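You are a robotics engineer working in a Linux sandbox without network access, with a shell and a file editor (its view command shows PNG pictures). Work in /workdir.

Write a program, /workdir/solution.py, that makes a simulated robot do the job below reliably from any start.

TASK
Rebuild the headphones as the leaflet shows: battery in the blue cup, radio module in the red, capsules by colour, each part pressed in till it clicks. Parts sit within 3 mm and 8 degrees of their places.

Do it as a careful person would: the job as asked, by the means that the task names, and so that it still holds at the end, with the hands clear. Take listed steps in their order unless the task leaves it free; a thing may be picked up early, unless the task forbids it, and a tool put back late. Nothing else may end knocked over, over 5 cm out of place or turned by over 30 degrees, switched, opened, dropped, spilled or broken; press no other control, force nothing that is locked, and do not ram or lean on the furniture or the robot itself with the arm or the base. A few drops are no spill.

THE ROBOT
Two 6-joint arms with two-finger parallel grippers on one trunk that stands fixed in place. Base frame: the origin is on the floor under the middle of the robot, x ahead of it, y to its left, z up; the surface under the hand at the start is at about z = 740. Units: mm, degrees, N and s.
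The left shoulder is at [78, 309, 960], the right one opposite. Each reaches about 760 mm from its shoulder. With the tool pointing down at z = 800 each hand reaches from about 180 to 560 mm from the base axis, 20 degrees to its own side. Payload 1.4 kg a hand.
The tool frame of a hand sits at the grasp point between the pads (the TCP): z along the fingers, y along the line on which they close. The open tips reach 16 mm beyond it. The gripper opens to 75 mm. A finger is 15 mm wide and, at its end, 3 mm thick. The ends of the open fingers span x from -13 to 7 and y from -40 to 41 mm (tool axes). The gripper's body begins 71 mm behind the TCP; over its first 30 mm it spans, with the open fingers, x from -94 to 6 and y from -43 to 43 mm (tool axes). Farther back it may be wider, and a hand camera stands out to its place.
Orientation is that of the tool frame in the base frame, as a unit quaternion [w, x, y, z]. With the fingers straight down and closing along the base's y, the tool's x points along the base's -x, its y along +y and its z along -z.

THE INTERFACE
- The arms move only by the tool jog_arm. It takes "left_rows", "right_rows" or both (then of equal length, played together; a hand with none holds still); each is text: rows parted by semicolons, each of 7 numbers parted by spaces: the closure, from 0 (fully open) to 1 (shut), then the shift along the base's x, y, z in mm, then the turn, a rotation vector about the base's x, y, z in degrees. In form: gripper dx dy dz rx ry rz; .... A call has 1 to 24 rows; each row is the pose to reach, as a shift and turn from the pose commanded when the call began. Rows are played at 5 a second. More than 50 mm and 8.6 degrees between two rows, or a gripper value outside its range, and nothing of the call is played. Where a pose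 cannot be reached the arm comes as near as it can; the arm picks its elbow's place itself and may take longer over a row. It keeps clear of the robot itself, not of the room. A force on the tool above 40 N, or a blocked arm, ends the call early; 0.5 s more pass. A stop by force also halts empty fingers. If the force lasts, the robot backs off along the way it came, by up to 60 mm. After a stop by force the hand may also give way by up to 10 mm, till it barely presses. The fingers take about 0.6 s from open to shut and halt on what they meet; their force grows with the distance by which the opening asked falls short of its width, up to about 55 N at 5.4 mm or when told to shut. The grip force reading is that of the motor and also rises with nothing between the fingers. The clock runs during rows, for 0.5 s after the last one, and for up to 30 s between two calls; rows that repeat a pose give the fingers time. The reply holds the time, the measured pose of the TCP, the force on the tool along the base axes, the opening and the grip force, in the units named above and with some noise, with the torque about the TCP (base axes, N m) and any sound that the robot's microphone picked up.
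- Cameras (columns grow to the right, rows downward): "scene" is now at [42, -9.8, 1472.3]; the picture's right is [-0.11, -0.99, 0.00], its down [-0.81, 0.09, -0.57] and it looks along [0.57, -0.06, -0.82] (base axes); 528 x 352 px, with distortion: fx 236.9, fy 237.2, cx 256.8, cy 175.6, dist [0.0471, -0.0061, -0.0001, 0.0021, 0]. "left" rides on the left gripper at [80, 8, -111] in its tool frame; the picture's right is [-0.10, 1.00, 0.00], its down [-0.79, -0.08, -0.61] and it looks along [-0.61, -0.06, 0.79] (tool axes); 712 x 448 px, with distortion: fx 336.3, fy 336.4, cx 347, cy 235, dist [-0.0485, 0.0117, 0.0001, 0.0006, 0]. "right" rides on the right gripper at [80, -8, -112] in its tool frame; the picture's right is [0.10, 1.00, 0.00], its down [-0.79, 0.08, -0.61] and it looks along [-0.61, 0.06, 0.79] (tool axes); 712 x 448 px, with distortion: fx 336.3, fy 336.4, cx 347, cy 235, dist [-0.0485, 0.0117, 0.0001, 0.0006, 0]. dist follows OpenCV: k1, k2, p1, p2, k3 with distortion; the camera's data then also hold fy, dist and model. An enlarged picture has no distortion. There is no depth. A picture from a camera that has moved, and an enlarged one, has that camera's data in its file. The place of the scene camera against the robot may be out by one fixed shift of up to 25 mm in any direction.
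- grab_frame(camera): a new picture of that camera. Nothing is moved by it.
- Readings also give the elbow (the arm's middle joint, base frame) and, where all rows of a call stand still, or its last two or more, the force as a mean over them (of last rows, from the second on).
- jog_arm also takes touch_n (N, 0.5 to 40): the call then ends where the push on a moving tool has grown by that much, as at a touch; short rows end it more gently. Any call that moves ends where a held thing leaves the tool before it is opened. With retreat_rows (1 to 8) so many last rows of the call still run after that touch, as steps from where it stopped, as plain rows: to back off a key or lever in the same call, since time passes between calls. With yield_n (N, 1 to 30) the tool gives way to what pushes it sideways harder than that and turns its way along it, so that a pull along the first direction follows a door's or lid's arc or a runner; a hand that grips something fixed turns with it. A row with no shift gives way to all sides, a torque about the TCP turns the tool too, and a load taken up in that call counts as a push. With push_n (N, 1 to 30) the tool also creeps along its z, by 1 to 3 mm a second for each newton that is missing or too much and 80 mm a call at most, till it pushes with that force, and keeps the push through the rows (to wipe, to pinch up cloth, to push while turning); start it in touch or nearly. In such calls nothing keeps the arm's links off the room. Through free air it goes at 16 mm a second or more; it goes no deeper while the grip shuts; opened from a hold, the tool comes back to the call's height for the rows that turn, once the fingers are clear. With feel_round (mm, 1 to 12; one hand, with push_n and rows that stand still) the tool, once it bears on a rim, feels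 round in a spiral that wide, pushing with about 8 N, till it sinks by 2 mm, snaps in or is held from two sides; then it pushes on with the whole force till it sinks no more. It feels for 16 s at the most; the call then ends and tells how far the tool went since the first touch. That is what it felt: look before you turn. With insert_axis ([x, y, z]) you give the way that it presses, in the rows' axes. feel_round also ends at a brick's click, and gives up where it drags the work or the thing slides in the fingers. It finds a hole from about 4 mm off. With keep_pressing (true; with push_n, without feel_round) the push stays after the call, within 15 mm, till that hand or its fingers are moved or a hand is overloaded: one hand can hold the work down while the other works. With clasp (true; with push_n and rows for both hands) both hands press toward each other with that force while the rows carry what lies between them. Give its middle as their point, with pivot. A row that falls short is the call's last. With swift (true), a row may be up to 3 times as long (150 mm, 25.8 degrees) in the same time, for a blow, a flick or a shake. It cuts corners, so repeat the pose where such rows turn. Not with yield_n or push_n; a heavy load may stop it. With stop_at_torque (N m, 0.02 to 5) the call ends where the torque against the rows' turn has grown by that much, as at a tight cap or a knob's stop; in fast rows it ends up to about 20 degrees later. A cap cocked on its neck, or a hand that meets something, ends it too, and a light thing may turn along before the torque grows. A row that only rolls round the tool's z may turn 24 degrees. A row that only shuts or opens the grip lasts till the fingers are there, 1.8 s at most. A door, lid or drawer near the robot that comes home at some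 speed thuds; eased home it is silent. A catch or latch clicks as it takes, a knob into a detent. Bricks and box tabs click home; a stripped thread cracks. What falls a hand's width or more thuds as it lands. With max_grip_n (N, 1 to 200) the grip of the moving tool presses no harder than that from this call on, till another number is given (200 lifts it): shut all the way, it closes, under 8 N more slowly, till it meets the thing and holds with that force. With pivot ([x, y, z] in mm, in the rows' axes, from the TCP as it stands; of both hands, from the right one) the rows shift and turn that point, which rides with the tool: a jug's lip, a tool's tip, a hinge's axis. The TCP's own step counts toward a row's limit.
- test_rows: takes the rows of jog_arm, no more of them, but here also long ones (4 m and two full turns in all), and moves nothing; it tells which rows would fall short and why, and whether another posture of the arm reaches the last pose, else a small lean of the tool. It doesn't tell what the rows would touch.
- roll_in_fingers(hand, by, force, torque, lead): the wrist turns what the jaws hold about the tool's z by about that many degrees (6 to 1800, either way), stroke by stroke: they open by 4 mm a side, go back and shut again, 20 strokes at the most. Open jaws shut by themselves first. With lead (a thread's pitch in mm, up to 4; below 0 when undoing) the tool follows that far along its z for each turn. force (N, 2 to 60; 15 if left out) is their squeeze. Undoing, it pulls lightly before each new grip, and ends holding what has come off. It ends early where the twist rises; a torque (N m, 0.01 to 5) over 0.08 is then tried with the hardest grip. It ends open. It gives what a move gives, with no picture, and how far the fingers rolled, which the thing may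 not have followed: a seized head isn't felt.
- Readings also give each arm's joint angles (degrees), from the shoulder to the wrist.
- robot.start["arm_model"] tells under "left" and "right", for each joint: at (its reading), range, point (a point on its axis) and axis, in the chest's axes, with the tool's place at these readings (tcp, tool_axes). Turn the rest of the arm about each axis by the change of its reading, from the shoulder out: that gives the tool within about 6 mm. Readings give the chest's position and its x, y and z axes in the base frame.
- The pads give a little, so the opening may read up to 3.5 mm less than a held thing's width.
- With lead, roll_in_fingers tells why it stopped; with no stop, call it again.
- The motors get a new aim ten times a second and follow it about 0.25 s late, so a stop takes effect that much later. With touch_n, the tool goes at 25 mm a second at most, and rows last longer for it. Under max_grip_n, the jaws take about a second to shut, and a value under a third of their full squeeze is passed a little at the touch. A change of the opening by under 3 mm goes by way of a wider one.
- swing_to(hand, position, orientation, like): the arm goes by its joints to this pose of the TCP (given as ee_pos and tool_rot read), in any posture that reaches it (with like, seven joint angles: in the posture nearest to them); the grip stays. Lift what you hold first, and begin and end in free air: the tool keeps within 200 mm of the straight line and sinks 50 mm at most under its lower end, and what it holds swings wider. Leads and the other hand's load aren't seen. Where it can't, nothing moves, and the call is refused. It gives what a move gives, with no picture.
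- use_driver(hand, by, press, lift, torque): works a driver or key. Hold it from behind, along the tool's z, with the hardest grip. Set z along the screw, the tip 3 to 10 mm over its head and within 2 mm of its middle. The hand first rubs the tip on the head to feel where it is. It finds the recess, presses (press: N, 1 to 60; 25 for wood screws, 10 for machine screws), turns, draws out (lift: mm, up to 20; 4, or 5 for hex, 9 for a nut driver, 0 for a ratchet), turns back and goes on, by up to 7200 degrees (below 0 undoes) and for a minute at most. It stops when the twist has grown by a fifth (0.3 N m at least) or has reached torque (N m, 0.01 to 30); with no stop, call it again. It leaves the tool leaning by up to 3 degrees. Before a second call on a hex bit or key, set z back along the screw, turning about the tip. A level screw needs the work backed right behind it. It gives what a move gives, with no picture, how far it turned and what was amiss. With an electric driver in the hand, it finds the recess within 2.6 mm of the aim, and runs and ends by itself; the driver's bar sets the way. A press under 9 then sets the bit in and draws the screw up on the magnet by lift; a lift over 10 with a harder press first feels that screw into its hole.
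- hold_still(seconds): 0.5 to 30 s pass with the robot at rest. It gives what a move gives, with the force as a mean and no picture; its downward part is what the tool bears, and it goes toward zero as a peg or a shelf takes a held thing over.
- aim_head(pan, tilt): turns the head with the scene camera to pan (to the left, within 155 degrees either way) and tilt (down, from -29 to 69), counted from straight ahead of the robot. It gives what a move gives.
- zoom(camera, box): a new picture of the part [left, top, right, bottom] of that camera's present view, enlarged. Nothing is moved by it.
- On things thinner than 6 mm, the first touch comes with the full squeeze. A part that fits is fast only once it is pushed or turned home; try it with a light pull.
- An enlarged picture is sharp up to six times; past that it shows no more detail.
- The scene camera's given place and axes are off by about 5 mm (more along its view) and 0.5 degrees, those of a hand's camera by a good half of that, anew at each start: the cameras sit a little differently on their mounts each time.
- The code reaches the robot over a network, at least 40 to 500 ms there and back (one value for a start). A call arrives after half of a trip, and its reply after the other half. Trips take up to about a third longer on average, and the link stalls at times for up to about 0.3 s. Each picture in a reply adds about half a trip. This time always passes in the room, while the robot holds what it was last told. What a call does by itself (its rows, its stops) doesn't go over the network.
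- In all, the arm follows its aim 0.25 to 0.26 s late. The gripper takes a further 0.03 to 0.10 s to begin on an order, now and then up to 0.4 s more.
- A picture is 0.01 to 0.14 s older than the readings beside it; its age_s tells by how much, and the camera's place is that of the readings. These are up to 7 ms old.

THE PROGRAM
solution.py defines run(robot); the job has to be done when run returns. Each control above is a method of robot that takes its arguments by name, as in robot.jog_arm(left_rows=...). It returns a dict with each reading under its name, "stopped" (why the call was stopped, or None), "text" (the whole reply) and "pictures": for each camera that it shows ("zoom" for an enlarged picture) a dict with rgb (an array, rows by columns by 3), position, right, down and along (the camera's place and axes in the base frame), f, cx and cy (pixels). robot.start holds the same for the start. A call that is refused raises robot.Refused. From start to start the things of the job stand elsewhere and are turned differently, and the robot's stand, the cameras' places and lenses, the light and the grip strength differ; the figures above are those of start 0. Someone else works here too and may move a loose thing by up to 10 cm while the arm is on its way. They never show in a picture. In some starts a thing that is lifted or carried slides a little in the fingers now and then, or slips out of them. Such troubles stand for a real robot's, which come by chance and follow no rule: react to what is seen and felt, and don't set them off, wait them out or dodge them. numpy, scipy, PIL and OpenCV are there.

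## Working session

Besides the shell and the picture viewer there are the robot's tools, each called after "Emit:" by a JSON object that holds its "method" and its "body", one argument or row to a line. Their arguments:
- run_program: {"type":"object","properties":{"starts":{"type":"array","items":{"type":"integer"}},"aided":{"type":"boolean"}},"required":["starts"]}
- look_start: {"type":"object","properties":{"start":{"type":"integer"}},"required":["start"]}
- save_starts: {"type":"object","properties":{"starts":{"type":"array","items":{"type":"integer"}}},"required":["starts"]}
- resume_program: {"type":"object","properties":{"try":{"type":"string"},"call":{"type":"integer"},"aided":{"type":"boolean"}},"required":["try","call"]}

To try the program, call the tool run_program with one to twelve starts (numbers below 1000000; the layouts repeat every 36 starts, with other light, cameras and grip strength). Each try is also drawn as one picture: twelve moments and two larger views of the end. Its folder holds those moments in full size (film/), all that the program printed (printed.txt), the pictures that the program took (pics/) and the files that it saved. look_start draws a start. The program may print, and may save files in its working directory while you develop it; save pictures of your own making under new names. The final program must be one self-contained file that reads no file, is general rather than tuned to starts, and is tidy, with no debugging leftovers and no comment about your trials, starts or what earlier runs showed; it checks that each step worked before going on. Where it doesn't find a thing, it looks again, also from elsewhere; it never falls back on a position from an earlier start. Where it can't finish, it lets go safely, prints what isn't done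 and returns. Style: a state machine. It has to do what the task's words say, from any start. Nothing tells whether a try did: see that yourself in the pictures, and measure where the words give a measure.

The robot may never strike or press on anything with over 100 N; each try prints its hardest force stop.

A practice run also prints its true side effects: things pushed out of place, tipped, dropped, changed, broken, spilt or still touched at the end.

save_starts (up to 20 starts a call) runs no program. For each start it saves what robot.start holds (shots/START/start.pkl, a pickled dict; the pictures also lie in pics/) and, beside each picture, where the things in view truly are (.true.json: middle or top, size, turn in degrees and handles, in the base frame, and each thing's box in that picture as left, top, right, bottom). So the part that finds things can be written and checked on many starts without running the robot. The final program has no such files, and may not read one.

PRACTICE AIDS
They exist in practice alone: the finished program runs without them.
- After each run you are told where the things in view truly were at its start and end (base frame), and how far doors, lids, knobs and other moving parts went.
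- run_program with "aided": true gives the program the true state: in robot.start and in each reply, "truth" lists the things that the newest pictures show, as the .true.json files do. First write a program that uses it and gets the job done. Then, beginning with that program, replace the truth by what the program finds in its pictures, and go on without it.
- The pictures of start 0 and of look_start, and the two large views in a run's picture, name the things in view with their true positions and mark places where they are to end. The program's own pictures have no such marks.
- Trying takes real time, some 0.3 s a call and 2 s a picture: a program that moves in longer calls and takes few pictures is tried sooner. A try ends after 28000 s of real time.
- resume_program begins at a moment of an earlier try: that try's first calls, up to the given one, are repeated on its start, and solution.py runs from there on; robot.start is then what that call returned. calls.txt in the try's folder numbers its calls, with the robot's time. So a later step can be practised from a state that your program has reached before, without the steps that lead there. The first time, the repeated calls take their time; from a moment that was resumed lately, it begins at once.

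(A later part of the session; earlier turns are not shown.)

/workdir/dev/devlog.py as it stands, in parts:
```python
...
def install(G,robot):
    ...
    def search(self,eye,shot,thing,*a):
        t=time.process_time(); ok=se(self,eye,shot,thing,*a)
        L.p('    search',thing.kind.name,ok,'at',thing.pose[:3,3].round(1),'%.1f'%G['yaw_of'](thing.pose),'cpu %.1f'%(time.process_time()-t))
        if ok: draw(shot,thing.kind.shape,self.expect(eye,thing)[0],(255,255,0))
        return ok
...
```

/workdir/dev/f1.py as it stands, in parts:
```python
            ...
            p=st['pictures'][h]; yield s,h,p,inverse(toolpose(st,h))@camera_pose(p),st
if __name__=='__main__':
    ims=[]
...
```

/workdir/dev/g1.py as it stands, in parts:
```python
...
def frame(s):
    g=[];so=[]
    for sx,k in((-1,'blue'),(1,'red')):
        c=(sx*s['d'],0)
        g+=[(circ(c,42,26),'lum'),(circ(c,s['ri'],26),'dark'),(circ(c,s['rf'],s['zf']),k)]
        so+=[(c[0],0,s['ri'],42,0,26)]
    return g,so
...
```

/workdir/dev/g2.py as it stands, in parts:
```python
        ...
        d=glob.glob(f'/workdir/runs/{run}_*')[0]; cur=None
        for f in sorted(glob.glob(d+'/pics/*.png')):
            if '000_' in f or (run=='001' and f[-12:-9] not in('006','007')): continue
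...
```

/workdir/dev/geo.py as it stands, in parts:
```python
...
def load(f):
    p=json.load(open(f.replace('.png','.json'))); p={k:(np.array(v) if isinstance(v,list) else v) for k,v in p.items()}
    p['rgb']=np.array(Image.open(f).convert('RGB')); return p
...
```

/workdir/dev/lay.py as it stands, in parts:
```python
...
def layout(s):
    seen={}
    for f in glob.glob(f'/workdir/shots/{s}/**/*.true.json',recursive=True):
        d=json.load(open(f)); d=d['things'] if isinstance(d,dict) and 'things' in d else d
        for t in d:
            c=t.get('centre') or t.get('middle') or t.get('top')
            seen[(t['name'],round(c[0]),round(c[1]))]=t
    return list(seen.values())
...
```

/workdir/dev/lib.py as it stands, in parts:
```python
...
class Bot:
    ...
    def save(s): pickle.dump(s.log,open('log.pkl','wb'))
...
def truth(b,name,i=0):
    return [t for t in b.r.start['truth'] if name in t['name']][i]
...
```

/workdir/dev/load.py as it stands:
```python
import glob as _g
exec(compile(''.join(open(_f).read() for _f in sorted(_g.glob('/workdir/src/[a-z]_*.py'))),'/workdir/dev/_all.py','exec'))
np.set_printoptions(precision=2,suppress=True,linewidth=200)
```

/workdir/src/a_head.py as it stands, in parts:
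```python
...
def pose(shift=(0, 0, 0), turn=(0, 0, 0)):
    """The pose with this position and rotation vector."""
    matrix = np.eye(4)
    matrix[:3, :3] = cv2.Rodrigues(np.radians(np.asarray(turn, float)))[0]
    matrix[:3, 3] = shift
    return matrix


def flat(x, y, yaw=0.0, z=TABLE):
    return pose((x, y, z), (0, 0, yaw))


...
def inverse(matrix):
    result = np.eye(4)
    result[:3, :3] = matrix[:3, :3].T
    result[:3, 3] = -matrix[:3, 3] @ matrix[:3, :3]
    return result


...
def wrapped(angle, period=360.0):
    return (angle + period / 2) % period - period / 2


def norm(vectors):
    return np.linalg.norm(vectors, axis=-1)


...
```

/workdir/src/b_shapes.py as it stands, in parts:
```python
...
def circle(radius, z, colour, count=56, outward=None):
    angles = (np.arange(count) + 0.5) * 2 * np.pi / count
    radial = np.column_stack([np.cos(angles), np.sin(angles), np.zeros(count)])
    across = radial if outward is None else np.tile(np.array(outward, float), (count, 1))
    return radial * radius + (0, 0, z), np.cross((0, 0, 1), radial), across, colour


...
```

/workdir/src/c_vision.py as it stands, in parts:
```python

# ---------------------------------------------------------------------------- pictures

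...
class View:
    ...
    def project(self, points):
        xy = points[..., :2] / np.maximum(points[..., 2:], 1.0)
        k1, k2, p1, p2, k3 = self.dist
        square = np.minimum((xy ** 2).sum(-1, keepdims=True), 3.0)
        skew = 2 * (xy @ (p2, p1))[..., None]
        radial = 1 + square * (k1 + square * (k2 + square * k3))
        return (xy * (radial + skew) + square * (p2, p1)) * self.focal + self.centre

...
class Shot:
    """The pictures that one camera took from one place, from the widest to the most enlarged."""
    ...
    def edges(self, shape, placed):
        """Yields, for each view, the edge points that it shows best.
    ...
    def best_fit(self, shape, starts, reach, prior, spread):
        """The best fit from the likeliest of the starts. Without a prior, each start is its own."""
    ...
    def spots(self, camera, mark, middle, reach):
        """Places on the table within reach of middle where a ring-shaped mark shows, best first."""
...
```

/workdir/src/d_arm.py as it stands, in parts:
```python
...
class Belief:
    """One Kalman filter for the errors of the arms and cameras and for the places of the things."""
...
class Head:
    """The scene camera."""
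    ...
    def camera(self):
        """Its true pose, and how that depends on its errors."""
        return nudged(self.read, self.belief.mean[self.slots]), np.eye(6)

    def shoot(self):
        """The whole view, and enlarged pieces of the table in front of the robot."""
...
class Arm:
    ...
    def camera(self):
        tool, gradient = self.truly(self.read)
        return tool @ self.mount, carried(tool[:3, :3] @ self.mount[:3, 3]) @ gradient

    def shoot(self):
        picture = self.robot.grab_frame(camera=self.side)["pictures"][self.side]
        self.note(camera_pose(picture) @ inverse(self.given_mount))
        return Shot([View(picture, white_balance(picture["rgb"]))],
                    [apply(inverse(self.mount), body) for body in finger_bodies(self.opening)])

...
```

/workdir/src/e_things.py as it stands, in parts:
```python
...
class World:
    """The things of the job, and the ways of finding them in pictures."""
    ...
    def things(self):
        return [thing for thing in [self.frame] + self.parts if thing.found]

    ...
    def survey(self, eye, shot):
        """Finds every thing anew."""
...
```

Emit:
{"method": "run_program", "body": {
  "starts": [0,1,2,3,4,5,6,7,8,9,10,11],
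  "aided": true
}}

```text
start 0: the program ran to its end; ended at 10 s after 8 calls; force stops 0; side effects: none; picture: runs/012_start0/film.png
truly, at the start (base frame, mm): bare headphone frame middle [492.0, -20.0, 753.0], turned -84.0 degrees; headphone battery middle [446.0, 140.0, 746.0], turned 76.0 degrees; radio module middle [340.0, -41.0, 746.0], turned 5.0 degrees; baffle ring middle [427.0, 242.0, 748.0], turned 85.0 degrees; blue speaker capsule middle [324.0, 166.0, 748.0], turned 100.0 degrees; ear pad middle [588.0, 228.0, 753.0], turned -101.0 degrees; baffle ring middle [302.0, -152.0, 748.0], turned 174.0 degrees; red speaker capsule middle [304.0, -260.0, 748.0], turned -129.0 degrees; ear pad middle [564.0, -249.0, 753.0], turned -158.0 degrees; headband cushion middle [289.0, 63.0, 753.0], turned 115.0 degrees; wheelhouse roof middle [445.0, -422.0, 751.0], turned -70.0 degrees; blue tape gun middle [464.0, 399.0, 769.0], turned 10.0 degrees; brown carton right bottom flap middle [360.0, 610.0, 744.0], turned to -0.0 degrees (shut 90.0, open 0.0); brown carton back bottom flap middle [356.0, 640.0, 751.0], turned to 0.0 degrees (shut 90.0, open 0.0); wheelhouse middle [430.0, -495.0, 755.0], turned -105.0 degrees; brown carton right wall middle [440.0, 610.0, 744.0], turned to 2.0 degrees (shut 90.0, open 0.0)
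truly, at the end (base frame, mm): bare headphone frame middle [492.0, -20.0, 753.0], turned -84.0 degrees; headphone battery middle [446.0, 140.0, 746.0], turned 76.0 degrees; radio module middle [340.0, -41.0, 746.0], turned 5.0 degrees; baffle ring middle [427.0, 242.0, 748.0], turned 85.0 degrees; blue speaker capsule middle [324.0, 166.0, 748.0], turned 100.0 degrees; ear pad middle [588.0, 228.0, 753.0], turned -101.0 degrees; baffle ring middle [302.0, -152.0, 748.0], turned 174.0 degrees; red speaker capsule middle [304.0, -260.0, 748.0], turned -129.0 degrees; ear pad middle [564.0, -249.0, 753.0], turned -158.0 degrees; headband cushion middle [289.0, 63.0, 753.0], turned 115.0 degrees; brown carton right bottom flap middle [360.0, 610.0, 744.0], turned to -0.0 degrees (shut 90.0, open 0.0); brown carton back bottom flap middle [356.0, 640.0, 751.0], turned to 0.0 degrees (shut 90.0, open 0.0); wheelhouse middle [430.0, -495.0, 755.0], turned -105.0 degrees; wheelhouse roof middle [445.0, -422.0, 751.0], turned -70.0 degrees; brown carton right wall middle [440.0, 610.0, 744.0], turned to 2.0 degrees (shut 90.0, open 0.0); brown carton back wall middle [440.0, 640.0, 751.0], turned to 178.0 degrees (shut 90.0, open 0.0)
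truly, parts that move: brown carton right bottom flap turns from 90 (shut) to 0 (open) degrees: -0 at the start, -0 to -0 on the way, -0 at the end; brown carton back bottom flap turns from 90 (shut) to 0 (open) degrees: 0 at the start, 0 to 0 on the way, 0 at the end; brown carton right wall turns from 90 (shut) to 0 (open) degrees: 2 at the start, 2 to 2 on the way, 2 at the end; brown carton back wall turns from 90 (shut) to 0 (open) degrees: 178 at the start, 178 to 178 on the way, 178 at the end

start 1: the program ran to its end; ended at 14 s after 9 calls; force stops 0; side effects: none; picture: runs/012_start1/film.png
truly, at the start (base frame, mm): bare headphone frame middle [486.0, -57.0, 753.0], turned -83.0 degrees; headphone battery middle [324.0, 61.0, 746.0], turned -165.0 degrees; radio module middle [466.0, -252.0, 746.0], turned 176.0 degrees; baffle ring middle [457.0, 151.0, 748.0], turned -94.0 degrees; blue speaker capsule middle [357.0, 126.0, 748.0], turned -155.0 degrees; ear pad middle [655.0, 166.0, 753.0], turned -130.0 degrees; baffle ring middle [291.0, -74.0, 748.0], turned 158.0 degrees; red speaker capsule middle [329.0, -337.0, 748.0], turned 60.0 degrees; ear pad middle [589.0, -258.0, 753.0], turned 15.0 degrees; headband cushion middle [466.0, -328.0, 753.0], turned -167.0 degrees; wheelhouse roof middle [445.0, -472.0, 751.0], turned -70.0 degrees; wheelhouse middle [430.0, -545.0, 755.0], turned -105.0 degrees; blue tape gun middle [464.0, 349.0, 769.0], turned 10.0 degrees; deckhouse middle [575.0, -515.0, 755.0], turned -28.0 degrees
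truly, at the end (base frame, mm): bare headphone frame middle [486.0, -57.0, 753.0], turned -83.0 degrees; headphone battery middle [324.0, 61.0, 746.0], turned -165.0 degrees; radio module middle [466.0, -252.0, 746.0], turned 176.0 degrees; baffle ring middle [457.0, 151.0, 748.0], turned -94.0 degrees; blue speaker capsule middle [357.0, 126.0, 748.0], turned -155.0 degrees; ear pad middle [655.0, 166.0, 753.0], turned -130.0 degrees; baffle ring middle [291.0, -74.0, 748.0], turned 158.0 degrees; red speaker capsule middle [329.0, -337.0, 748.0], turned 60.0 degrees; ear pad middle [589.0, -258.0, 753.0], turned 15.0 degrees; headband cushion middle [466.0, -328.0, 753.0], turned -167.0 degrees; brown carton back bottom flap middle [356.0, 590.0, 751.0], turned to 0.0 degrees (shut 90.0, open 0.0); wheelhouse middle [430.0, -545.0, 755.0], turned -105.0 degrees; brown carton right wall middle [440.0, 560.0, 744.0], turned to 2.0 degrees (shut 90.0, open 0.0); wheelhouse roof middle [445.0, -472.0, 751.0], turned -70.0 degrees; brown carton back wall middle [440.0, 590.0, 751.0], turned to 178.0 degrees (shut 90.0, open 0.0); brown carton front bottom flap middle [356.0, 730.0, 742.0], turned to 0.0 degrees (shut 90.0, open 0.0)
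truly, parts that move: brown carton right wall turns from 90 (shut) to 0 (open) degrees: 2 at the start, 2 to 2 on the way, 2 at the end; brown carton back wall turns from 90 (shut) to 0 (open) degrees: 178 at the start, 178 to 178 on the way, 178 at the end; brown carton front bottom flap turns from 90 (shut) to 0 (open) degrees: 0 at the start, 0 to 0 on the way, 0 at the end; brown carton right top flap turns from 90 (shut) to 0 (open) degrees: -0 at the start, -0 to -0 on the way, -0 at the end; brown carton back top flap turns from 90 (shut) to 0 (open) degrees: 0 at the start, 0 to 0 on the way, 0 at the end; brown carton left bottom flap turns from 90 (shut) to 0 (open) degrees: 0 at the start, 0 to 0 on the way, 0 at the end; brown carton back bottom flap turns from 90 (shut) to 0 (open) degrees: 0 at the start, 0 to 0 on the way, 0 at the end

start 2: the program ran to its end; ended at 17 s after 9 calls; force stops 0; side effects: none; picture: runs/012_start2/film.png
truly, at the start (base frame, mm): bare headphone frame middle [468.0, -113.0, 753.0], turned -90.0 degrees; headphone battery middle [304.0, -56.0, 746.0], turned 81.0 degrees; radio module middle [237.0, -102.0, 746.0], turned -166.0 degrees; baffle ring middle [395.0, 145.0, 748.0], turned 65.0 degrees; blue speaker capsule middle [261.0, 124.0, 748.0], turned -25.0 degrees; ear pad middle [535.0, 82.0, 753.0], turned -70.0 degrees; baffle ring middle [359.0, -312.0, 748.0], turned 50.0 degrees; red speaker capsule middle [250.0, -242.0, 748.0], turned 75.0 degrees; ear pad middle [490.0, -298.0, 753.0], turned 168.0 degrees; headband cushion middle [299.0, 32.0, 753.0], turned -104.0 degrees; wheelhouse roof middle [395.0, -472.0, 751.0], turned -70.0 degrees; wheelhouse middle [380.0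, -545.0, 755.0], turned -105.0 degrees; deckhouse middle [525.0, -515.0, 755.0], turned -28.0 degrees; blue tape gun middle [414.0, 349.0, 769.0], turned 10.0 degrees
truly, at the end (base frame, mm): bare headphone frame middle [468.0, -113.0, 753.0], turned -90.0 degrees; headphone battery middle [304.0, -56.0, 746.0], turned 81.0 degrees; radio module middle [237.0, -102.0, 746.0], turned -166.0 degrees; baffle ring middle [395.0, 145.0, 748.0], turned 65.0 degrees; blue speaker capsule middle [261.0, 124.0, 748.0], turned -25.0 degrees; ear pad middle [535.0, 82.0, 753.0], turned -70.0 degrees; baffle ring middle [359.0, -312.0, 748.0], turned 50.0 degrees; red speaker capsule middle [250.0, -242.0, 748.0], turned 75.0 degrees; ear pad middle [490.0, -298.0, 753.0], turned 168.0 degrees; headband cushion middle [299.0, 32.0, 753.0], turned -104.0 degrees; brown carton back bottom flap middle [306.0, 590.0, 751.0], turned to 0.0 degrees (shut 90.0, open 0.0); brown carton right bottom flap middle [310.0, 560.0, 744.0], turned to -0.0 degrees (shut 90.0, open 0.0); wheelhouse middle [380.0, -545.0, 755.0], turned -105.0 degrees; brown carton right wall middle [390.0, 560.0, 744.0], turned to 2.0 degrees (shut 90.0, open 0.0); brown carton back wall middle [390.0, 590.0, 751.0], turned to 178.0 degrees (shut 90.0, open 0.0); wheelhouse roof middle [395.0, -472.0, 751.0], turned -70.0 degrees
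truly, parts that move: brown carton back bottom flap turns from 90 (shut) to 0 (open) degrees: 0 at the start, 0 to 0 on the way, 0 at the end; brown carton front bottom flap turns from 90 (shut) to 0 (open) degrees: 0 at the start, 0 to 0 on the way, 0 at the end; brown carton left bottom flap turns from 90 (shut) to 0 (open) degrees: 0 at the start, 0 to 0 on the way, 0 at the end; brown carton left wall turns from 90 (shut) to 0 (open) degrees: 2 at the start, 2 to 2 on the way, 2 at the end; brown carton right bottom flap turns from 90 (shut) to 0 (open) degrees: -0 at the start, -0 to -0 on the way, -0 at the end; brown carton right wall turns from 90 (shut) to 0 (open) degrees: 2 at the start, 2 to 2 on the way, 2 at the end; brown carton back wall turns from 90 (shut) to 0 (open) degrees: 178 at the start, 178 to 178 on the way, 178 at the end

start 3: the program ran to its end; ended at 11 s after 9 calls; force stops 0; side effects: none; picture: runs/012_start3/film.png
truly, at the start (base frame, mm): bare headphone frame middle [575.0, 10.0, 753.0], turned 6.0 degrees; headphone battery middle [405.0, 51.0, 746.0], turned -127.0 degrees; radio module middle [522.0, -154.0, 746.0], turned 162.0 degrees; baffle ring middle [533.0, 185.0, 748.0], turned -93.0 degrees; blue speaker capsule middle [496.0, 313.0, 748.0], turned -140.0 degrees; ear pad middle [679.0, 260.0, 753.0], turned 60.0 degrees; baffle ring middle [487.0, -246.0, 748.0], turned 27.0 degrees; red speaker capsule middle [379.0, -224.0, 748.0], turned 13.0 degrees; ear pad middle [701.0, -177.0, 753.0], turned 85.0 degrees; headband cushion middle [402.0, -111.0, 753.0], turned 47.0 degrees; wheelhouse middle [530.0, -445.0, 755.0], turned -105.0 degrees; wheelhouse roof middle [545.0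, -372.0, 751.0], turned -70.0 degrees; model sea base middle [572.0, -670.0, 756.0], turned -90.0 degrees; deckhouse middle [675.0, -415.0, 755.0], turned -28.0 degrees
truly, at the end (base frame, mm): bare headphone frame middle [575.0, 10.0, 753.0], turned 6.0 degrees; headphone battery middle [405.0, 51.0, 746.0], turned -127.0 degrees; radio module middle [522.0, -154.0, 746.0], turned 162.0 degrees; baffle ring middle [533.0, 185.0, 748.0], turned -93.0 degrees; blue speaker capsule middle [496.0, 313.0, 748.0], turned -140.0 degrees; ear pad middle [679.0, 260.0, 753.0], turned 60.0 degrees; baffle ring middle [487.0, -246.0, 748.0], turned 27.0 degrees; red speaker capsule middle [379.0, -224.0, 748.0], turned 13.0 degrees; ear pad middle [701.0, -177.0, 753.0], turned 85.0 degrees; headband cushion middle [402.0, -111.0, 753.0], turned 47.0 degrees; brown carton right bottom flap middle [460.0, 660.0, 744.0], turned to -0.0 degrees (shut 90.0, open 0.0); brown carton back bottom flap middle [456.0, 690.0, 751.0], turned to 0.0 degrees (shut 90.0, open 0.0); wheelhouse middle [530.0, -445.0, 755.0], turned -105.0 degrees; brown carton right wall middle [540.0, 660.0, 744.0], turned to 2.0 degrees (shut 90.0, open 0.0); wheelhouse roof middle [545.0, -372.0, 751.0], turned -70.0 degrees; blue tape gun middle [564.0, 449.0, 769.0], turned 10.0 degrees
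truly, parts that move: brown carton back bottom flap turns from 90 (shut) to 0 (open) degrees: 0 at the start, 0 to 0 on the way, 0 at the end; brown carton back wall turns from 90 (shut) to 0 (open) degrees: 178 at the start, 178 to 178 on the way, 178 at the end; brown carton right bottom flap turns from 90 (shut) to 0 (open) degrees: -0 at the start, -0 to -0 on the way, -0 at the end; brown carton right wall turns from 90 (shut) to 0 (open) degrees: 2 at the start, 2 to 2 on the way, 2 at the end

start 4: the program ran to its end; ended at 15 s after 9 calls; force stops 0; side effects: none; picture: runs/012_start4/film.png
truly, at the start (base frame, mm): bare headphone frame middle [469.0, 25.0, 753.0], turned -83.0 degrees; headphone battery middle [269.0, -15.0, 746.0], turned -148.0 degrees; radio module middle [388.0, -141.0, 746.0], turned -146.0 degrees; baffle ring middle [356.0, 214.0, 748.0], turned -146.0 degrees; blue speaker capsule middle [228.0, 81.0, 748.0], turned -163.0 degrees; ear pad middle [524.0, 221.0, 753.0], turned 67.0 degrees; baffle ring middle [399.0, -237.0, 748.0], turned 11.0 degrees; red speaker capsule middle [271.0, -200.0, 748.0], turned -12.0 degrees; ear pad middle [525.0, -186.0, 753.0], turned -16.0 degrees; headband cushion middle [279.0, -117.0, 753.0], turned 22.0 degrees; wheelhouse roof middle [395.0, -372.0, 751.0], turned -70.0 degrees; wheelhouse middle [380.0, -445.0, 755.0], turned -105.0 degrees; deckhouse middle [525.0, -415.0, 755.0], turned -28.0 degrees; model buoy middle [600.0, -490.0, 759.0], turned -90.0 degrees
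truly, at the end (base frame, mm): bare headphone frame middle [469.0, 25.0, 753.0], turned -83.0 degrees; headphone battery middle [269.0, -15.0, 746.0], turned -148.0 degrees; radio module middle [388.0, -141.0, 746.0], turned -146.0 degrees; baffle ring middle [356.0, 214.0, 748.0], turned -146.0 degrees; blue speaker capsule middle [228.0, 81.0, 748.0], turned -163.0 degrees; ear pad middle [524.0, 221.0, 753.0], turned 67.0 degrees; baffle ring middle [399.0, -237.0, 748.0], turned 11.0 degrees; red speaker capsule middle [271.0, -200.0, 748.0], turned -12.0 degrees; ear pad middle [525.0, -186.0, 753.0], turned -16.0 degrees; headband cushion middle [279.0, -117.0, 753.0], turned 22.0 degrees; wheelhouse middle [380.0, -445.0, 755.0], turned -105.0 degrees; brown carton right bottom flap middle [310.0, 660.0, 744.0], turned to -0.0 degrees (shut 90.0, open 0.0); brown carton back bottom flap middle [306.0, 690.0, 751.0], turned to 0.0 degrees (shut 90.0, open 0.0); blue tape gun middle [414.0, 449.0, 769.0], turned 10.0 degrees; brown carton right wall middle [390.0, 660.0, 744.0], turned to 2.0 degrees (shut 90.0, open 0.0); wheelhouse roof middle [395.0, -372.0, 751.0], turned -70.0 degrees
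truly, parts that move: brown carton back wall turns from 90 (shut) to 0 (open) degrees: 178 at the start, 178 to 178 on the way, 178 at the end; brown carton left bottom flap turns from 90 (shut) to 0 (open) degrees: 0 at the start, 0 to 0 on the way, 0 at the end; brown carton right bottom flap turns from 90 (shut) to 0 (open) degrees: -0 at the start, -0 to -0 on the way, -0 at the end; brown carton back bottom flap turns from 90 (shut) to 0 (open) degrees: 0 at the start, 0 to 0 on the way, 0 at the end; brown carton right wall turns from 90 (shut) to 0 (open) degrees: 2 at the start, 2 to 2 on the way, 2 at the end

start 5: the program ran to its end; ended at 14 s after 8 calls; force stops 0; side effects: none; picture: runs/012_start5/film.png
truly, at the start (base frame, mm): bare headphone frame middle [478.0, 28.0, 753.0], turned -83.0 degrees; headphone battery middle [234.0, 188.0, 746.0], turned -86.0 degrees; radio module middle [285.0, -23.0, 746.0], turned 115.0 degrees; baffle ring middle [403.0, 270.0, 748.0], turned -106.0 degrees; blue speaker capsule middle [293.0, 266.0, 748.0], turned 142.0 degrees; ear pad middle [535.0, 272.0, 753.0], turned -93.0 degrees; baffle ring middle [358.0, -190.0, 748.0], turned 118.0 degrees; red speaker capsule middle [251.0, -189.0, 748.0], turned 78.0 degrees; ear pad middle [482.0, -187.0, 753.0], turned -5.0 degrees; headband cushion middle [274.0, 61.0, 753.0], turned 178.0 degrees; wheelhouse roof middle [395.0, -322.0, 751.0], turned -70.0 degrees; wheelhouse middle [380.0, -395.0, 755.0], turned -105.0 degrees; deckhouse middle [525.0, -365.0, 755.0], turned -28.0 degrees
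truly, at the end (base frame, mm): bare headphone frame middle [478.0, 28.0, 753.0], turned -83.0 degrees; headphone battery middle [234.0, 188.0, 746.0], turned -86.0 degrees; radio module middle [285.0, -23.0, 746.0], turned 115.0 degrees; baffle ring middle [403.0, 270.0, 748.0], turned -106.0 degrees; blue speaker capsule middle [293.0, 266.0, 748.0], turned 142.0 degrees; ear pad middle [535.0, 272.0, 753.0], turned -93.0 degrees; baffle ring middle [358.0, -190.0, 748.0], turned 118.0 degrees; red speaker capsule middle [251.0, -189.0, 748.0], turned 78.0 degrees; ear pad middle [482.0, -187.0, 753.0], turned -5.0 degrees; headband cushion middle [274.0, 61.0, 753.0], turned 178.0 degrees; wheelhouse middle [380.0, -395.0, 755.0], turned -105.0 degrees; blue tape gun middle [414.0, 499.0, 769.0], turned 10.0 degrees; model sea base middle [422.0, -620.0, 756.0], turned -90.0 degrees; wheelhouse roof middle [395.0, -322.0, 751.0], turned -70.0 degrees; brown carton back bottom flap middle [306.0, 740.0, 751.0], turned to 0.0 degrees (shut 90.0, open 0.0); brown carton back wall middle [390.0, 740.0, 751.0], turned to 178.0 degrees (shut 90.0, open 0.0)
truly, parts that move: brown carton back bottom flap turns from 90 (shut) to 0 (open) degrees: 0 at the start, 0 to 0 on the way, 0 at the end; brown carton back wall turns from 90 (shut) to 0 (open) degrees: 178 at the start, 178 to 178 on the way, 178 at the end

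start 6: the program ran to its end; ended at 13 s after 8 calls; force stops 0; side effects: none; picture: runs/012_start6/film.png
truly, at the start (base frame, mm): bare headphone frame middle [575.0, -19.0, 753.0], turned 3.0 degrees; headphone battery middle [426.0, -40.0, 746.0], turned -92.0 degrees; radio module middle [408.0, 21.0, 746.0], turned 45.0 degrees; baffle ring middle [481.0, 175.0, 748.0], turned 38.0 degrees; blue speaker capsule middle [353.0, 210.0, 748.0], turned 104.0 degrees; ear pad middle [608.0, 192.0, 753.0], turned 177.0 degrees; baffle ring middle [496.0, -198.0, 748.0], turned -107.0 degrees; red speaker capsule middle [389.0, -170.0, 748.0], turned -60.0 degrees; ear pad middle [634.0, -202.0, 753.0], turned 12.0 degrees; headband cushion middle [335.0, -7.0, 753.0], turned -85.0 degrees; brown carton right bottom flap middle [410.0, 610.0, 744.0], turned to -0.0 degrees (shut 90.0, open 0.0); brown carton back bottom flap middle [406.0, 640.0, 751.0], turned to 0.0 degrees (shut 90.0, open 0.0); blue tape gun middle [514.0, 399.0, 769.0], turned 10.0 degrees; brown carton right wall middle [490.0, 610.0, 744.0], turned to 2.0 degrees (shut 90.0, open 0.0); brown carton back wall middle [490.0, 640.0, 751.0], turned to 178.0 degrees (shut 90.0, open 0.0); brown carton right top flap middle [570.0, 610.0, 744.0], turned to -0.0 degrees (shut 90.0, open 0.0)
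truly, at the end (base frame, mm): bare headphone frame middle [575.0, -19.0, 753.0], turned 3.0 degrees; headphone battery middle [426.0, -40.0, 746.0], turned -92.0 degrees; radio module middle [408.0, 21.0, 746.0], turned 45.0 degrees; baffle ring middle [481.0, 175.0, 748.0], turned 38.0 degrees; blue speaker capsule middle [353.0, 210.0, 748.0], turned 104.0 degrees; ear pad middle [608.0, 192.0, 753.0], turned 177.0 degrees; baffle ring middle [496.0, -198.0, 748.0], turned -107.0 degrees; red speaker capsule middle [389.0, -170.0, 748.0], turned -60.0 degrees; ear pad middle [634.0, -202.0, 753.0], turned 12.0 degrees; headband cushion middle [335.0, -7.0, 753.0], turned -85.0 degrees; brown carton right bottom flap middle [410.0, 610.0, 744.0], turned to -0.0 degrees (shut 90.0, open 0.0); brown carton back bottom flap middle [406.0, 640.0, 751.0], turned to 0.0 degrees (shut 90.0, open 0.0); wheelhouse middle [480.0, -495.0, 755.0], turned -105.0 degrees; brown carton right wall middle [490.0, 610.0, 744.0], turned to 2.0 degrees (shut 90.0, open 0.0); wheelhouse roof middle [495.0, -422.0, 751.0], turned -70.0 degrees; brown carton back wall middle [490.0, 640.0, 751.0], turned to 178.0 degrees (shut 90.0, open 0.0)
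truly, parts that move: brown carton right bottom flap turns from 90 (shut) to 0 (open) degrees: -0 at the start, -0 to -0 on the way, -0 at the end; brown carton back bottom flap turns from 90 (shut) to 0 (open) degrees: 0 at the start, 0 to 0 on the way, 0 at the end; brown carton right wall turns from 90 (shut) to 0 (open) degrees: 2 at the start, 2 to 2 on the way, 2 at the end; brown carton back wall turns from 90 (shut) to 0 (open) degrees: 178 at the start, 178 to 178 on the way, 178 at the end; brown carton right top flap turns from 90 (shut) to 0 (open) degrees: -0 at the start, -0 to -0 on the way, -0 at the end; brown carton front bottom flap turns from 90 (shut) to 0 (open) degrees: 0 at the start, 0 to 0 on the way, 0 at the end

start 7: the program ran to its end; ended at 14 s after 9 calls; force stops 0; side effects: none; picture: runs/012_start7/film.png
truly, at the start (base frame, mm): bare headphone frame middle [514.0, -50.0, 753.0], turned -84.0 degrees; headphone battery middle [331.0, -4.0, 746.0], turned -142.0 degrees; radio module middle [375.0, -165.0, 746.0], turned 80.0 degrees; baffle ring middle [459.0, 182.0, 748.0], turned 180.0 degrees; blue speaker capsule middle [368.0, 90.0, 748.0], turned 0.0 degrees; ear pad middle [576.0, 235.0, 753.0], turned -11.0 degrees; baffle ring middle [478.0, -237.0, 748.0], turned -99.0 degrees; red speaker capsule middle [372.0, -252.0, 748.0], turned -126.0 degrees; ear pad middle [625.0, -270.0, 753.0], turned -94.0 degrees; headband cushion middle [339.0, -103.0, 753.0], turned 179.0 degrees; wheelhouse roof middle [495.0, -422.0, 751.0], turned -70.0 degrees; wheelhouse middle [480.0, -495.0, 755.0], turned -105.0 degrees
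truly, at the end (base frame, mm): bare headphone frame middle [514.0, -50.0, 753.0], turned -84.0 degrees; headphone battery middle [331.0, -4.0, 746.0], turned -142.0 degrees; radio module middle [375.0, -165.0, 746.0], turned 80.0 degrees; baffle ring middle [459.0, 182.0, 748.0], turned 180.0 degrees; blue speaker capsule middle [368.0, 90.0, 748.0], turned 0.0 degrees; ear pad middle [576.0, 235.0, 753.0], turned -11.0 degrees; baffle ring middle [478.0, -237.0, 748.0], turned -99.0 degrees; red speaker capsule middle [372.0, -252.0, 748.0], turned -126.0 degrees; ear pad middle [625.0, -270.0, 753.0], turned -94.0 degrees; headband cushion middle [339.0, -103.0, 753.0], turned 179.0 degrees; brown carton back bottom flap middle [406.0, 640.0, 751.0], turned to 0.0 degrees (shut 90.0, open 0.0); wheelhouse middle [480.0, -495.0, 755.0], turned -105.0 degrees; brown carton right wall middle [490.0, 610.0, 744.0], turned to 2.0 degrees (shut 90.0, open 0.0); brown carton back wall middle [490.0, 640.0, 751.0], turned to 178.0 degrees (shut 90.0, open 0.0); wheelhouse roof middle [495.0, -422.0, 751.0], turned -70.0 degrees; blue tape gun middle [514.0, 399.0, 769.0], turned 10.0 degrees
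truly, parts that move: brown carton right wall turns from 90 (shut) to 0 (open) degrees: 2 at the start, 2 to 2 on the way, 2 at the end; brown carton back wall turns from 90 (shut) to 0 (open) degrees: 178 at the start, 178 to 178 on the way, 178 at the end; brown carton front bottom flap turns from 90 (shut) to 0 (open) degrees: 0 at the start, 0 to 0 on the way, 0 at the end; brown carton right top flap turns from 90 (shut) to 0 (open) degrees: -0 at the start, -0 to -0 on the way, -0 at the end; brown carton left bottom flap turns from 90 (shut) to 0 (open) degrees: 0 at the start, 0 to 0 on the way, 0 at the end; brown carton back bottom flap turns from 90 (shut) to 0 (open) degrees: 0 at the start, 0 to 0 on the way, 0 at the end

start 8: the program ran to its end; ended at 14 s after 8 calls; force stops 0; side effects: none; picture: runs/012_start8/film.png
truly, at the start (base frame, mm): bare headphone frame middle [583.0, -11.0, 753.0], turned -89.0 degrees; headphone battery middle [451.0, 191.0, 746.0], turned 51.0 degrees; radio module middle [422.0, -136.0, 746.0], turned -24.0 degrees; baffle ring middle [551.0, 262.0, 748.0], turned -136.0 degrees; blue speaker capsule middle [441.0, 280.0, 748.0], turned 89.0 degrees; ear pad middle [679.0, 167.0, 753.0], turned 85.0 degrees; baffle ring middle [521.0, -206.0, 748.0], turned -71.0 degrees; red speaker capsule middle [424.0, -216.0, 748.0], turned -1.0 degrees; ear pad middle [718.0, -209.0, 753.0], turned -89.0 degrees; headband cushion middle [411.0, -41.0, 753.0], turned -13.0 degrees; wheelhouse roof middle [545.0, -372.0, 751.0], turned -70.0 degrees
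truly, at the end (base frame, mm): bare headphone frame middle [583.0, -11.0, 753.0], turned -89.0 degrees; headphone battery middle [451.0, 191.0, 746.0], turned 51.0 degrees; radio module middle [422.0, -136.0, 746.0], turned -24.0 degrees; baffle ring middle [551.0, 262.0, 748.0], turned -136.0 degrees; blue speaker capsule middle [441.0, 280.0, 748.0], turned 89.0 degrees; ear pad middle [679.0, 167.0, 753.0], turned 85.0 degrees; baffle ring middle [521.0, -206.0, 748.0], turned -71.0 degrees; red speaker capsule middle [424.0, -216.0, 748.0], turned -1.0 degrees; ear pad middle [718.0, -209.0, 753.0], turned -89.0 degrees; headband cushion middle [411.0, -41.0, 753.0], turned -13.0 degrees; brown carton right bottom flap middle [460.0, 660.0, 744.0], turned to -0.0 degrees (shut 90.0, open 0.0); brown carton back bottom flap middle [456.0, 690.0, 751.0], turned to 0.0 degrees (shut 90.0, open 0.0); wheelhouse middle [530.0, -445.0, 755.0], turned -105.0 degrees; wheelhouse roof middle [545.0, -372.0, 751.0], turned -70.0 degrees; blue tape gun middle [564.0, 449.0, 769.0], turned 10.0 degrees; brown carton right wall middle [540.0, 660.0, 744.0], turned to 2.0 degrees (shut 90.0, open 0.0)
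truly, parts that move: brown carton right bottom flap turns from 90 (shut) to 0 (open) degrees: -0 at the start, -0 to -0 on the way, -0 at the end; brown carton back bottom flap turns from 90 (shut) to 0 (open) degrees: 0 at the start, 0 to 0 on the way, 0 at the end; brown carton right wall turns from 90 (shut) to 0 (open) degrees: 2 at the start, 2 to 2 on the way, 2 at the end; brown carton back wall turns from 90 (shut) to 0 (open) degrees: 178 at the start, 178 to 178 on the way, 178 at the end

start 9: the program ran to its end; ended at 17 s after 9 calls; force stops 0; side effects: none; picture: runs/012_start9/film.png
truly, at the start (base frame, mm): bare headphone frame middle [574.0, -11.0, 753.0], turned 8.0 degrees; headphone battery middle [401.0, 43.0, 746.0], turned 82.0 degrees; radio module middle [382.0, -176.0, 746.0], turned -92.0 degrees; baffle ring middle [503.0, 210.0, 748.0], turned -84.0 degrees; blue speaker capsule middle [373.0, 214.0, 748.0], turned 45.0 degrees; ear pad middle [630.0, 204.0, 753.0], turned -172.0 degrees; baffle ring middle [459.0, -201.0, 748.0], turned -95.0 degrees; red speaker capsule middle [349.0, -236.0, 748.0], turned 91.0 degrees; ear pad middle [630.0, -194.0, 753.0], turned 95.0 degrees; headband cushion middle [384.0, 123.0, 753.0], turned 50.0 degrees; wheelhouse roof middle [495.0, -372.0, 751.0], turned -70.0 degrees; wheelhouse middle [480.0, -445.0, 755.0], turned -105.0 degrees; deckhouse middle [625.0, -415.0, 755.0], turned -28.0 degrees
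truly, at the end (base frame, mm): bare headphone frame middle [574.0, -11.0, 753.0], turned 8.0 degrees; headphone battery middle [401.0, 43.0, 746.0], turned 82.0 degrees; radio module middle [382.0, -176.0, 746.0], turned -92.0 degrees; baffle ring middle [503.0, 210.0, 748.0], turned -84.0 degrees; blue speaker capsule middle [373.0, 214.0, 748.0], turned 45.0 degrees; ear pad middle [630.0, 204.0, 753.0], turned -172.0 degrees; baffle ring middle [459.0, -201.0, 748.0], turned -95.0 degrees; red speaker capsule middle [349.0, -236.0, 748.0], turned 91.0 degrees; ear pad middle [630.0, -194.0, 753.0], turned 95.0 degrees; headband cushion middle [384.0, 123.0, 753.0], turned 50.0 degrees; brown carton back bottom flap middle [406.0, 690.0, 751.0], turned to 0.0 degrees (shut 90.0, open 0.0); wheelhouse middle [480.0, -445.0, 755.0], turned -105.0 degrees; blue tape gun middle [514.0, 449.0, 769.0], turned 10.0 degrees; brown carton back wall middle [490.0, 690.0, 751.0], turned to 178.0 degrees (shut 90.0, open 0.0); wheelhouse roof middle [495.0, -372.0, 751.0], turned -70.0 degrees; model sea base middle [522.0, -670.0, 756.0], turned -90.0 degrees
truly, parts that move: brown carton front bottom flap turns from 90 (shut) to 0 (open) degrees: 0 at the start, 0 to 0 on the way, 0 at the end; brown carton left bottom flap turns from 90 (shut) to 0 (open) degrees: 0 at the start, 0 to 0 on the way, 0 at the end; brown carton back bottom flap turns from 90 (shut) to 0 (open) degrees: 0 at the start, 0 to 0 on the way, 0 at the end; brown carton back wall turns from 90 (shut) to 0 (open) degrees: 178 at the start, 178 to 178 on the way, 178 at the end

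start 10: the program ran to its end; ended at 9 s after 8 calls; force stops 0; side effects: none; picture: runs/012_start10/film.png
truly, at the start (base frame, mm): bare headphone frame middle [556.0, -98.0, 753.0], turned -88.0 degrees; headphone battery middle [387.0, 43.0, 746.0], turned -165.0 degrees; radio module middle [397.0, -275.0, 746.0], turned 31.0 degrees; baffle ring middle [508.0, 103.0, 748.0], turned -88.0 degrees; blue speaker capsule middle [401.0, 104.0, 748.0], turned 76.0 degrees; ear pad middle [617.0, 92.0, 753.0], turned -92.0 degrees; baffle ring middle [393.0, -126.0, 748.0], turned 95.0 degrees; red speaker capsule middle [502.0, -338.0, 748.0], turned 87.0 degrees; ear pad middle [598.0, -285.0, 753.0], turned -176.0 degrees; headband cushion middle [355.0, -18.0, 753.0], turned -176.0 degrees; brown carton right bottom flap middle [410.0, 560.0, 744.0], turned to -0.0 degrees (shut 90.0, open 0.0); brown carton back bottom flap middle [406.0, 590.0, 751.0], turned to 0.0 degrees (shut 90.0, open 0.0); blue tape gun middle [514.0, 349.0, 769.0], turned 10.0 degrees; brown carton right wall middle [490.0, 560.0, 744.0], turned to 2.0 degrees (shut 90.0, open 0.0); brown carton back wall middle [490.0, 590.0, 751.0], turned to 178.0 degrees (shut 90.0, open 0.0); wheelhouse roof middle [495.0, -472.0, 751.0], turned -70.0 degrees
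truly, at the end (base frame, mm): bare headphone frame middle [556.0, -98.0, 753.0], turned -88.0 degrees; headphone battery middle [387.0, 43.0, 746.0], turned -165.0 degrees; radio module middle [397.0, -275.0, 746.0], turned 31.0 degrees; baffle ring middle [508.0, 103.0, 748.0], turned -88.0 degrees; blue speaker capsule middle [401.0, 104.0, 748.0], turned 76.0 degrees; ear pad middle [617.0, 92.0, 753.0], turned -92.0 degrees; baffle ring middle [393.0, -126.0, 748.0], turned 95.0 degrees; red speaker capsule middle [502.0, -338.0, 748.0], turned 87.0 degrees; ear pad middle [598.0, -285.0, 753.0], turned -176.0 degrees; headband cushion middle [355.0, -18.0, 753.0], turned -176.0 degrees; brown carton back bottom flap middle [406.0, 590.0, 751.0], turned to 0.0 degrees (shut 90.0, open 0.0); brown carton right bottom flap middle [410.0, 560.0, 744.0], turned to -0.0 degrees (shut 90.0, open 0.0); wheelhouse middle [480.0, -545.0, 755.0], turned -105.0 degrees; brown carton right wall middle [490.0, 560.0, 744.0], turned to 2.0 degrees (shut 90.0, open 0.0); wheelhouse roof middle [495.0, -472.0, 751.0], turned -70.0 degrees; brown carton back wall middle [490.0, 590.0, 751.0], turned to 178.0 degrees (shut 90.0, open 0.0)
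truly, parts that move: brown carton right bottom flap turns from 90 (shut) to 0 (open) degrees: -0 at the start, -0 to -0 on the way, -0 at the end; brown carton back bottom flap turns from 90 (shut) to 0 (open) degrees: 0 at the start, 0 to 0 on the way, 0 at the end; brown carton right wall turns from 90 (shut) to 0 (open) degrees: 2 at the start, 2 to 2 on the way, 2 at the end; brown carton back wall turns from 90 (shut) to 0 (open) degrees: 178 at the start, 178 to 178 on the way, 178 at the end; brown carton front bottom flap turns from 90 (shut) to 0 (open) degrees: 0 at the start, 0 to 0 on the way, 0 at the end; brown carton left bottom flap turns from 90 (shut) to 0 (open) degrees: 0 at the start, 0 to 0 on the way, 0 at the end

start 11: the program ran to its end; ended at 16 s after 9 calls; force stops 0; side effects: none; picture: runs/012_start11/film.png
truly, at the start (base frame, mm): bare headphone frame middle [564.0, -96.0, 753.0], turned -92.0 degrees; headphone battery middle [363.0, 34.0, 746.0], turned -9.0 degrees; radio module middle [356.0, -221.0, 746.0], turned -160.0 degrees; baffle ring middle [480.0, 169.0, 748.0], turned -76.0 degrees; blue speaker capsule middle [359.0, 176.0, 748.0], turned 0.0 degrees; ear pad middle [620.0, 115.0, 753.0], turned -94.0 degrees; baffle ring middle [510.0, -279.0, 748.0], turned -96.0 degrees; red speaker capsule middle [365.0, -310.0, 748.0], turned -168.0 degrees; ear pad middle [638.0, -291.0, 753.0], turned -8.0 degrees; headband cushion middle [398.0, -72.0, 753.0], turned 4.0 degrees; wheelhouse roof middle [495.0, -472.0, 751.0], turned -70.0 degrees; wheelhouse middle [480.0, -545.0, 755.0], turned -105.0 degrees; deckhouse middle [625.0, -515.0, 755.0], turned -28.0 degrees; blue tape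 gun middle [514.0, 349.0, 769.0], turned 10.0 degrees
truly, at the end (base frame, mm): bare headphone frame middle [564.0, -96.0, 753.0], turned -92.0 degrees; headphone battery middle [363.0, 34.0, 746.0], turned -9.0 degrees; radio module middle [356.0, -221.0, 746.0], turned -160.0 degrees; baffle ring middle [480.0, 169.0, 748.0], turned -76.0 degrees; blue speaker capsule middle [359.0, 176.0, 748.0], turned 0.0 degrees; ear pad middle [620.0, 115.0, 753.0], turned -94.0 degrees; baffle ring middle [510.0, -279.0, 748.0], turned -96.0 degrees; red speaker capsule middle [365.0, -310.0, 748.0], turned -168.0 degrees; ear pad middle [638.0, -291.0, 753.0], turned -8.0 degrees; headband cushion middle [398.0, -72.0, 753.0], turned 4.0 degrees; brown carton right bottom flap middle [410.0, 560.0, 744.0], turned to -0.0 degrees (shut 90.0, open 0.0); brown carton back bottom flap middle [406.0, 590.0, 751.0], turned to 0.0 degrees (shut 90.0, open 0.0); wheelhouse middle [480.0, -545.0, 755.0], turned -105.0 degrees; brown carton right wall middle [490.0, 560.0, 744.0], turned to 2.0 degrees (shut 90.0, open 0.0); brown carton back wall middle [490.0, 590.0, 751.0], turned to 178.0 degrees (shut 90.0, open 0.0); wheelhouse roof middle [495.0, -472.0, 751.0], turned -70.0 degrees
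truly, parts that move: brown carton right bottom flap turns from 90 (shut) to 0 (open) degrees: -0 at the start, -0 to -0 on the way, -0 at the end; brown carton back bottom flap turns from 90 (shut) to 0 (open) degrees: 0 at the start, 0 to 0 on the way, 0 at the end; brown carton right wall turns from 90 (shut) to 0 (open) degrees: 2 at the start, 2 to 2 on the way, 2 at the end; brown carton back wall turns from 90 (shut) to 0 (open) degrees: 178 at the start, 178 to 178 on the way, 178 at the end
```

```bash
cd /workdir; cat > dev/sv.py <<'E'
import sys; sys.path.insert(0,'/workdir/dev')
from load import *
import pickle,glob,re
KEY={'frame':'frame','battery':'battery','radio module':'radio','baffle ring':'baffle','blue capsule':'blue speaker','red capsule':'red speaker','ear pad':'ear pad','cushion':'cushion'}
def origin(t):
    c=t['centre']; T=flat(c[0],c[1],t['yaw']); return T@pose((0,-56,0)) if 'frame' in t['name'] else T
if __name__=='__main__':
  for d in sorted(glob.glob(f'/workdir/runs/{sys.argv[1]}_*')):
    T=pickle.load(open(d+'/truth.pkl','rb')); txt=open(d+'/log.txt').read(); F=eval(txt[txt.index('FOUND')+5:])
    from lay import layout
    T=layout(int(d.split('start')[1])); e=[]
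    for n,xy,y in F:
        t=min([t for t in T if KEY[n] in t['name']],key=lambda t:norm(origin(t)[:2,3]-xy)); e.append((n,xy-origin(t)[:2,3],wrapped(y-t['yaw'],360 if n=='frame' else 180) if n in('frame','battery','radio module','cushion') else 0))
    m=np.median([x[1] for x in e],0)
    print(d[-7:],len(F),m.round(),' '.join('%s %.0f/%.0f'%(n[:3],norm(x-m),y) for n,x,y in e),'cpu %.1f'%sum(map(float,re.findall(r'cpu ([\d.]+)',txt))))
E
python3 dev/sv.py 012
```

```text
_start0 9 [ 7. 10.] fra 1/0 bat 0/0 rad 1/-1 baf 1/0 baf 0/0 blu 0/0 red 0/0 ear 1/0 ear 1/0 cpu 6.2
_start1 8 [ 0. 16.] fra 0/0 bat 0/-1 rad 0/-2 baf 1/0 baf 1/0 blu 0/0 red 0/0 ear 1/0 cpu 5.5
start10 10 [-5. -9.] fra 1/0 bat 0/0 rad 1/0 baf 0/0 baf 0/0 blu 1/0 red 1/0 ear 0/0 ear 0/0 cus 1/0 cpu 6.0
start11 9 [13.  5.] fra 0/0 bat 1/0 baf 2/0 baf 1/0 blu 1/0 red 1/0 ear 1/0 ear 2/0 cus 1/-1 cpu 5.6
_start2 9 [-1. -7.] fra 1/0 bat 1/0 rad 1/0 baf 3/0 baf 2/0 blu 2/0 red 2/0 ear 2/0 ear 2/0 cpu 4.8
_start3 9 [-1. 17.] fra 0/0 bat 1/0 rad 0/0 baf 1/0 baf 0/0 blu 1/0 red 1/0 ear 0/0 ear 0/0 cpu 5.2
_start4 9 [ 7. 14.] fra 1/0 bat 0/1 rad 1/1 baf 0/0 baf 2/0 blu 1/0 red 1/0 ear 3/0 cus 1/-1 cpu 5.8
_start5 9 [ 6. -9.] fra 1/0 bat 1/-1 rad 0/0 baf 1/0 baf 0/0 blu 0/0 red 1/0 ear 0/0 cus 1/0 cpu 6.2
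_start6 10 [5. 6.] fra 1/0 bat 0/0 rad 1/-1 baf 0/0 baf 0/0 blu 0/0 red 0/0 ear 0/0 ear 1/0 cus 0/0 cpu 5.4
_start7 10 [-8. -3.] fra 1/0 bat 0/0 rad 1/0 baf 0/0 baf 0/0 blu 0/0 red 1/0 ear 0/0 ear 0/0 cus 2/-2 cpu 5.6
_start8 9 [10. -5.] fra 1/0 bat 1/-1 rad 0/0 baf 0/0 baf 1/0 blu 1/0 red 1/0 ear 0/0 cus 1/0 cpu 5.6
_start9 9 [0. 5.] fra 1/0 bat 2/0 rad 0/0 baf 1/0 baf 3/0 blu 3/0 red 1/0 ear 2/0 ear 3/0 cpu 5.6
```

```bash
cd /workdir; ls runs/012_start0/pics; cat runs/012_start0/pics/004_*.json | head -c 600; echo; cat > dev/off.py <<'E'
import sys; sys.path.insert(0,'/workdir/dev')
import load
from load import *
import json,glob,pickle
from PIL import Image
def getpic(f):
    p=json.load(open(f[:-4]+'.json')); p['rgb']=np.array(Image.open(f).convert('RGB')); return p
class FakeHead:
    def __init__(s,d,first=0):
        s.fs=[f for f in sorted(glob.glob(d+'/pics/*.png'),key=lambda f:int(f.split('/')[-1].split('_')[0])) if 'scene' in f or 'zoom' in f]
        z=[i for i,f in enumerate(s.fs) if 'zoom' in f]; s.i=z[first*4]-1
    def grab_frame(s,camera): s.i+=1; return {'pictures':{'scene':getpic(s.fs[s.i-1])}}
    def zoom(s,camera,box): s.i+=1; return {'pictures':{'zoom':getpic(s.fs[s.i-1])}}
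def over(view,shape,T,im,col=(0,255,0),k=1,covers=()):
    for v,P,px,n,c,s in Shot([view],covers).edges(shape,T):
        for u in px: cv2.circle(im,tuple(np.round(((u+.5)*k-.5)*8).astype(int)),6,col,-1,cv2.LINE_AA,3)
    return im
def rgb8(v,k=1): return cv2.resize(np.clip(v.rgb,0,255).astype(np.uint8),None,fx=k,fy=k,interpolation=cv2.INTER_CUBIC)
E
cat > dev/s1.py <<'E'
from off import *
from lay import layout
from sv import KEY,origin
ims=[]
for st in range(12):
    B=Belief(); H=Head(FakeHead(f'/workdir/runs/012_start{st}'),B); W=World(B); shot=H.shoot(); W.survey(H,shot); T=layout(st)
    off=W.frame.pose[:3,3]-origin([t for t in T if 'frame' in t['name']][0])[:3,3]
    for p in W.parts:
        if p.found: continue
        t=max([t for t in T if KEY[p.kind.name] in t['name']],key=lambda t:min(norm(origin(t)[:2,3]+off[:2]-q.pose[:2,3]) for q in W.things()))
        cam=H.camera()[0]; P=pose(off)@origin(t); sp=shot.spots(cam,p.kind.marks[0][:4],W.frame.pose[:2,3],430)
        d=norm(sp-P[:2,3]); X=inverse(cam)@P; f=shot.best_fit(p.kind.shape,[X],6,X,np.diag([5,5,1,.3,.3,5])**2)
        print(st,p.kind.name,'rank',d.argmin(),'of',len(sp),'dist %.0f'%d.min(),'share %.2f'%f.share,f.count)
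        v=max(shot.views[1:],key=lambda v:np.minimum(v.project(X[:3,3]),v.size-v.project(X[:3,3])).min()); u=v.project(X[:3,3]).astype(int)*2
        im=np.pad(over(v,p.kind.shape,f.pose,rgb8(v,2),k=2),((200,200),(200,200),(0,0))); ims.append(im[u[1]+40:u[1]+340,u[0]+50:u[0]+350])
ims+=[ims[0]*0]*(-len(ims)%5)
Image.fromarray(np.vstack([np.hstack(ims[i:i+5]) for i in range(0,len(ims),5)])).save('/workdir/a.png')
E
cd dev; python3 s1.py
```

```text
000_left.json
000_left.png
000_right.json
000_right.png
000_scene.json
000_scene.png
005_scene.json
005_scene.png
006_zoom.json
006_zoom.png
007_zoom.json
007_zoom.png
008_zoom.json
008_zoom.png
009_zoom.json
009_zoom.png

0 cushion rank 8 of 200 dist 12 share 0.56 40
1 ear pad rank 1 of 143 dist 17 share 0.94 60
1 cushion rank 9 of 81 dist 14 share 0.47 34
2 cushion rank 6 of 131 dist 12 share 0.49 35
3 cushion rank 6 of 94 dist 13 share 0.49 35
4 ear pad rank 6 of 141 dist 13 share 0.94 62
5 ear pad rank 5 of 144 dist 15 share 0.92 61
8 ear pad rank 4 of 146 dist 20 share 0.89 56
9 cushion rank 4 of 228 dist 15 share 0.57 41
11 radio module rank 0 of 1 dist 12 share 0.68 49cat: 'runs/012_start0/pics/004_*.json': No such file or directory
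```

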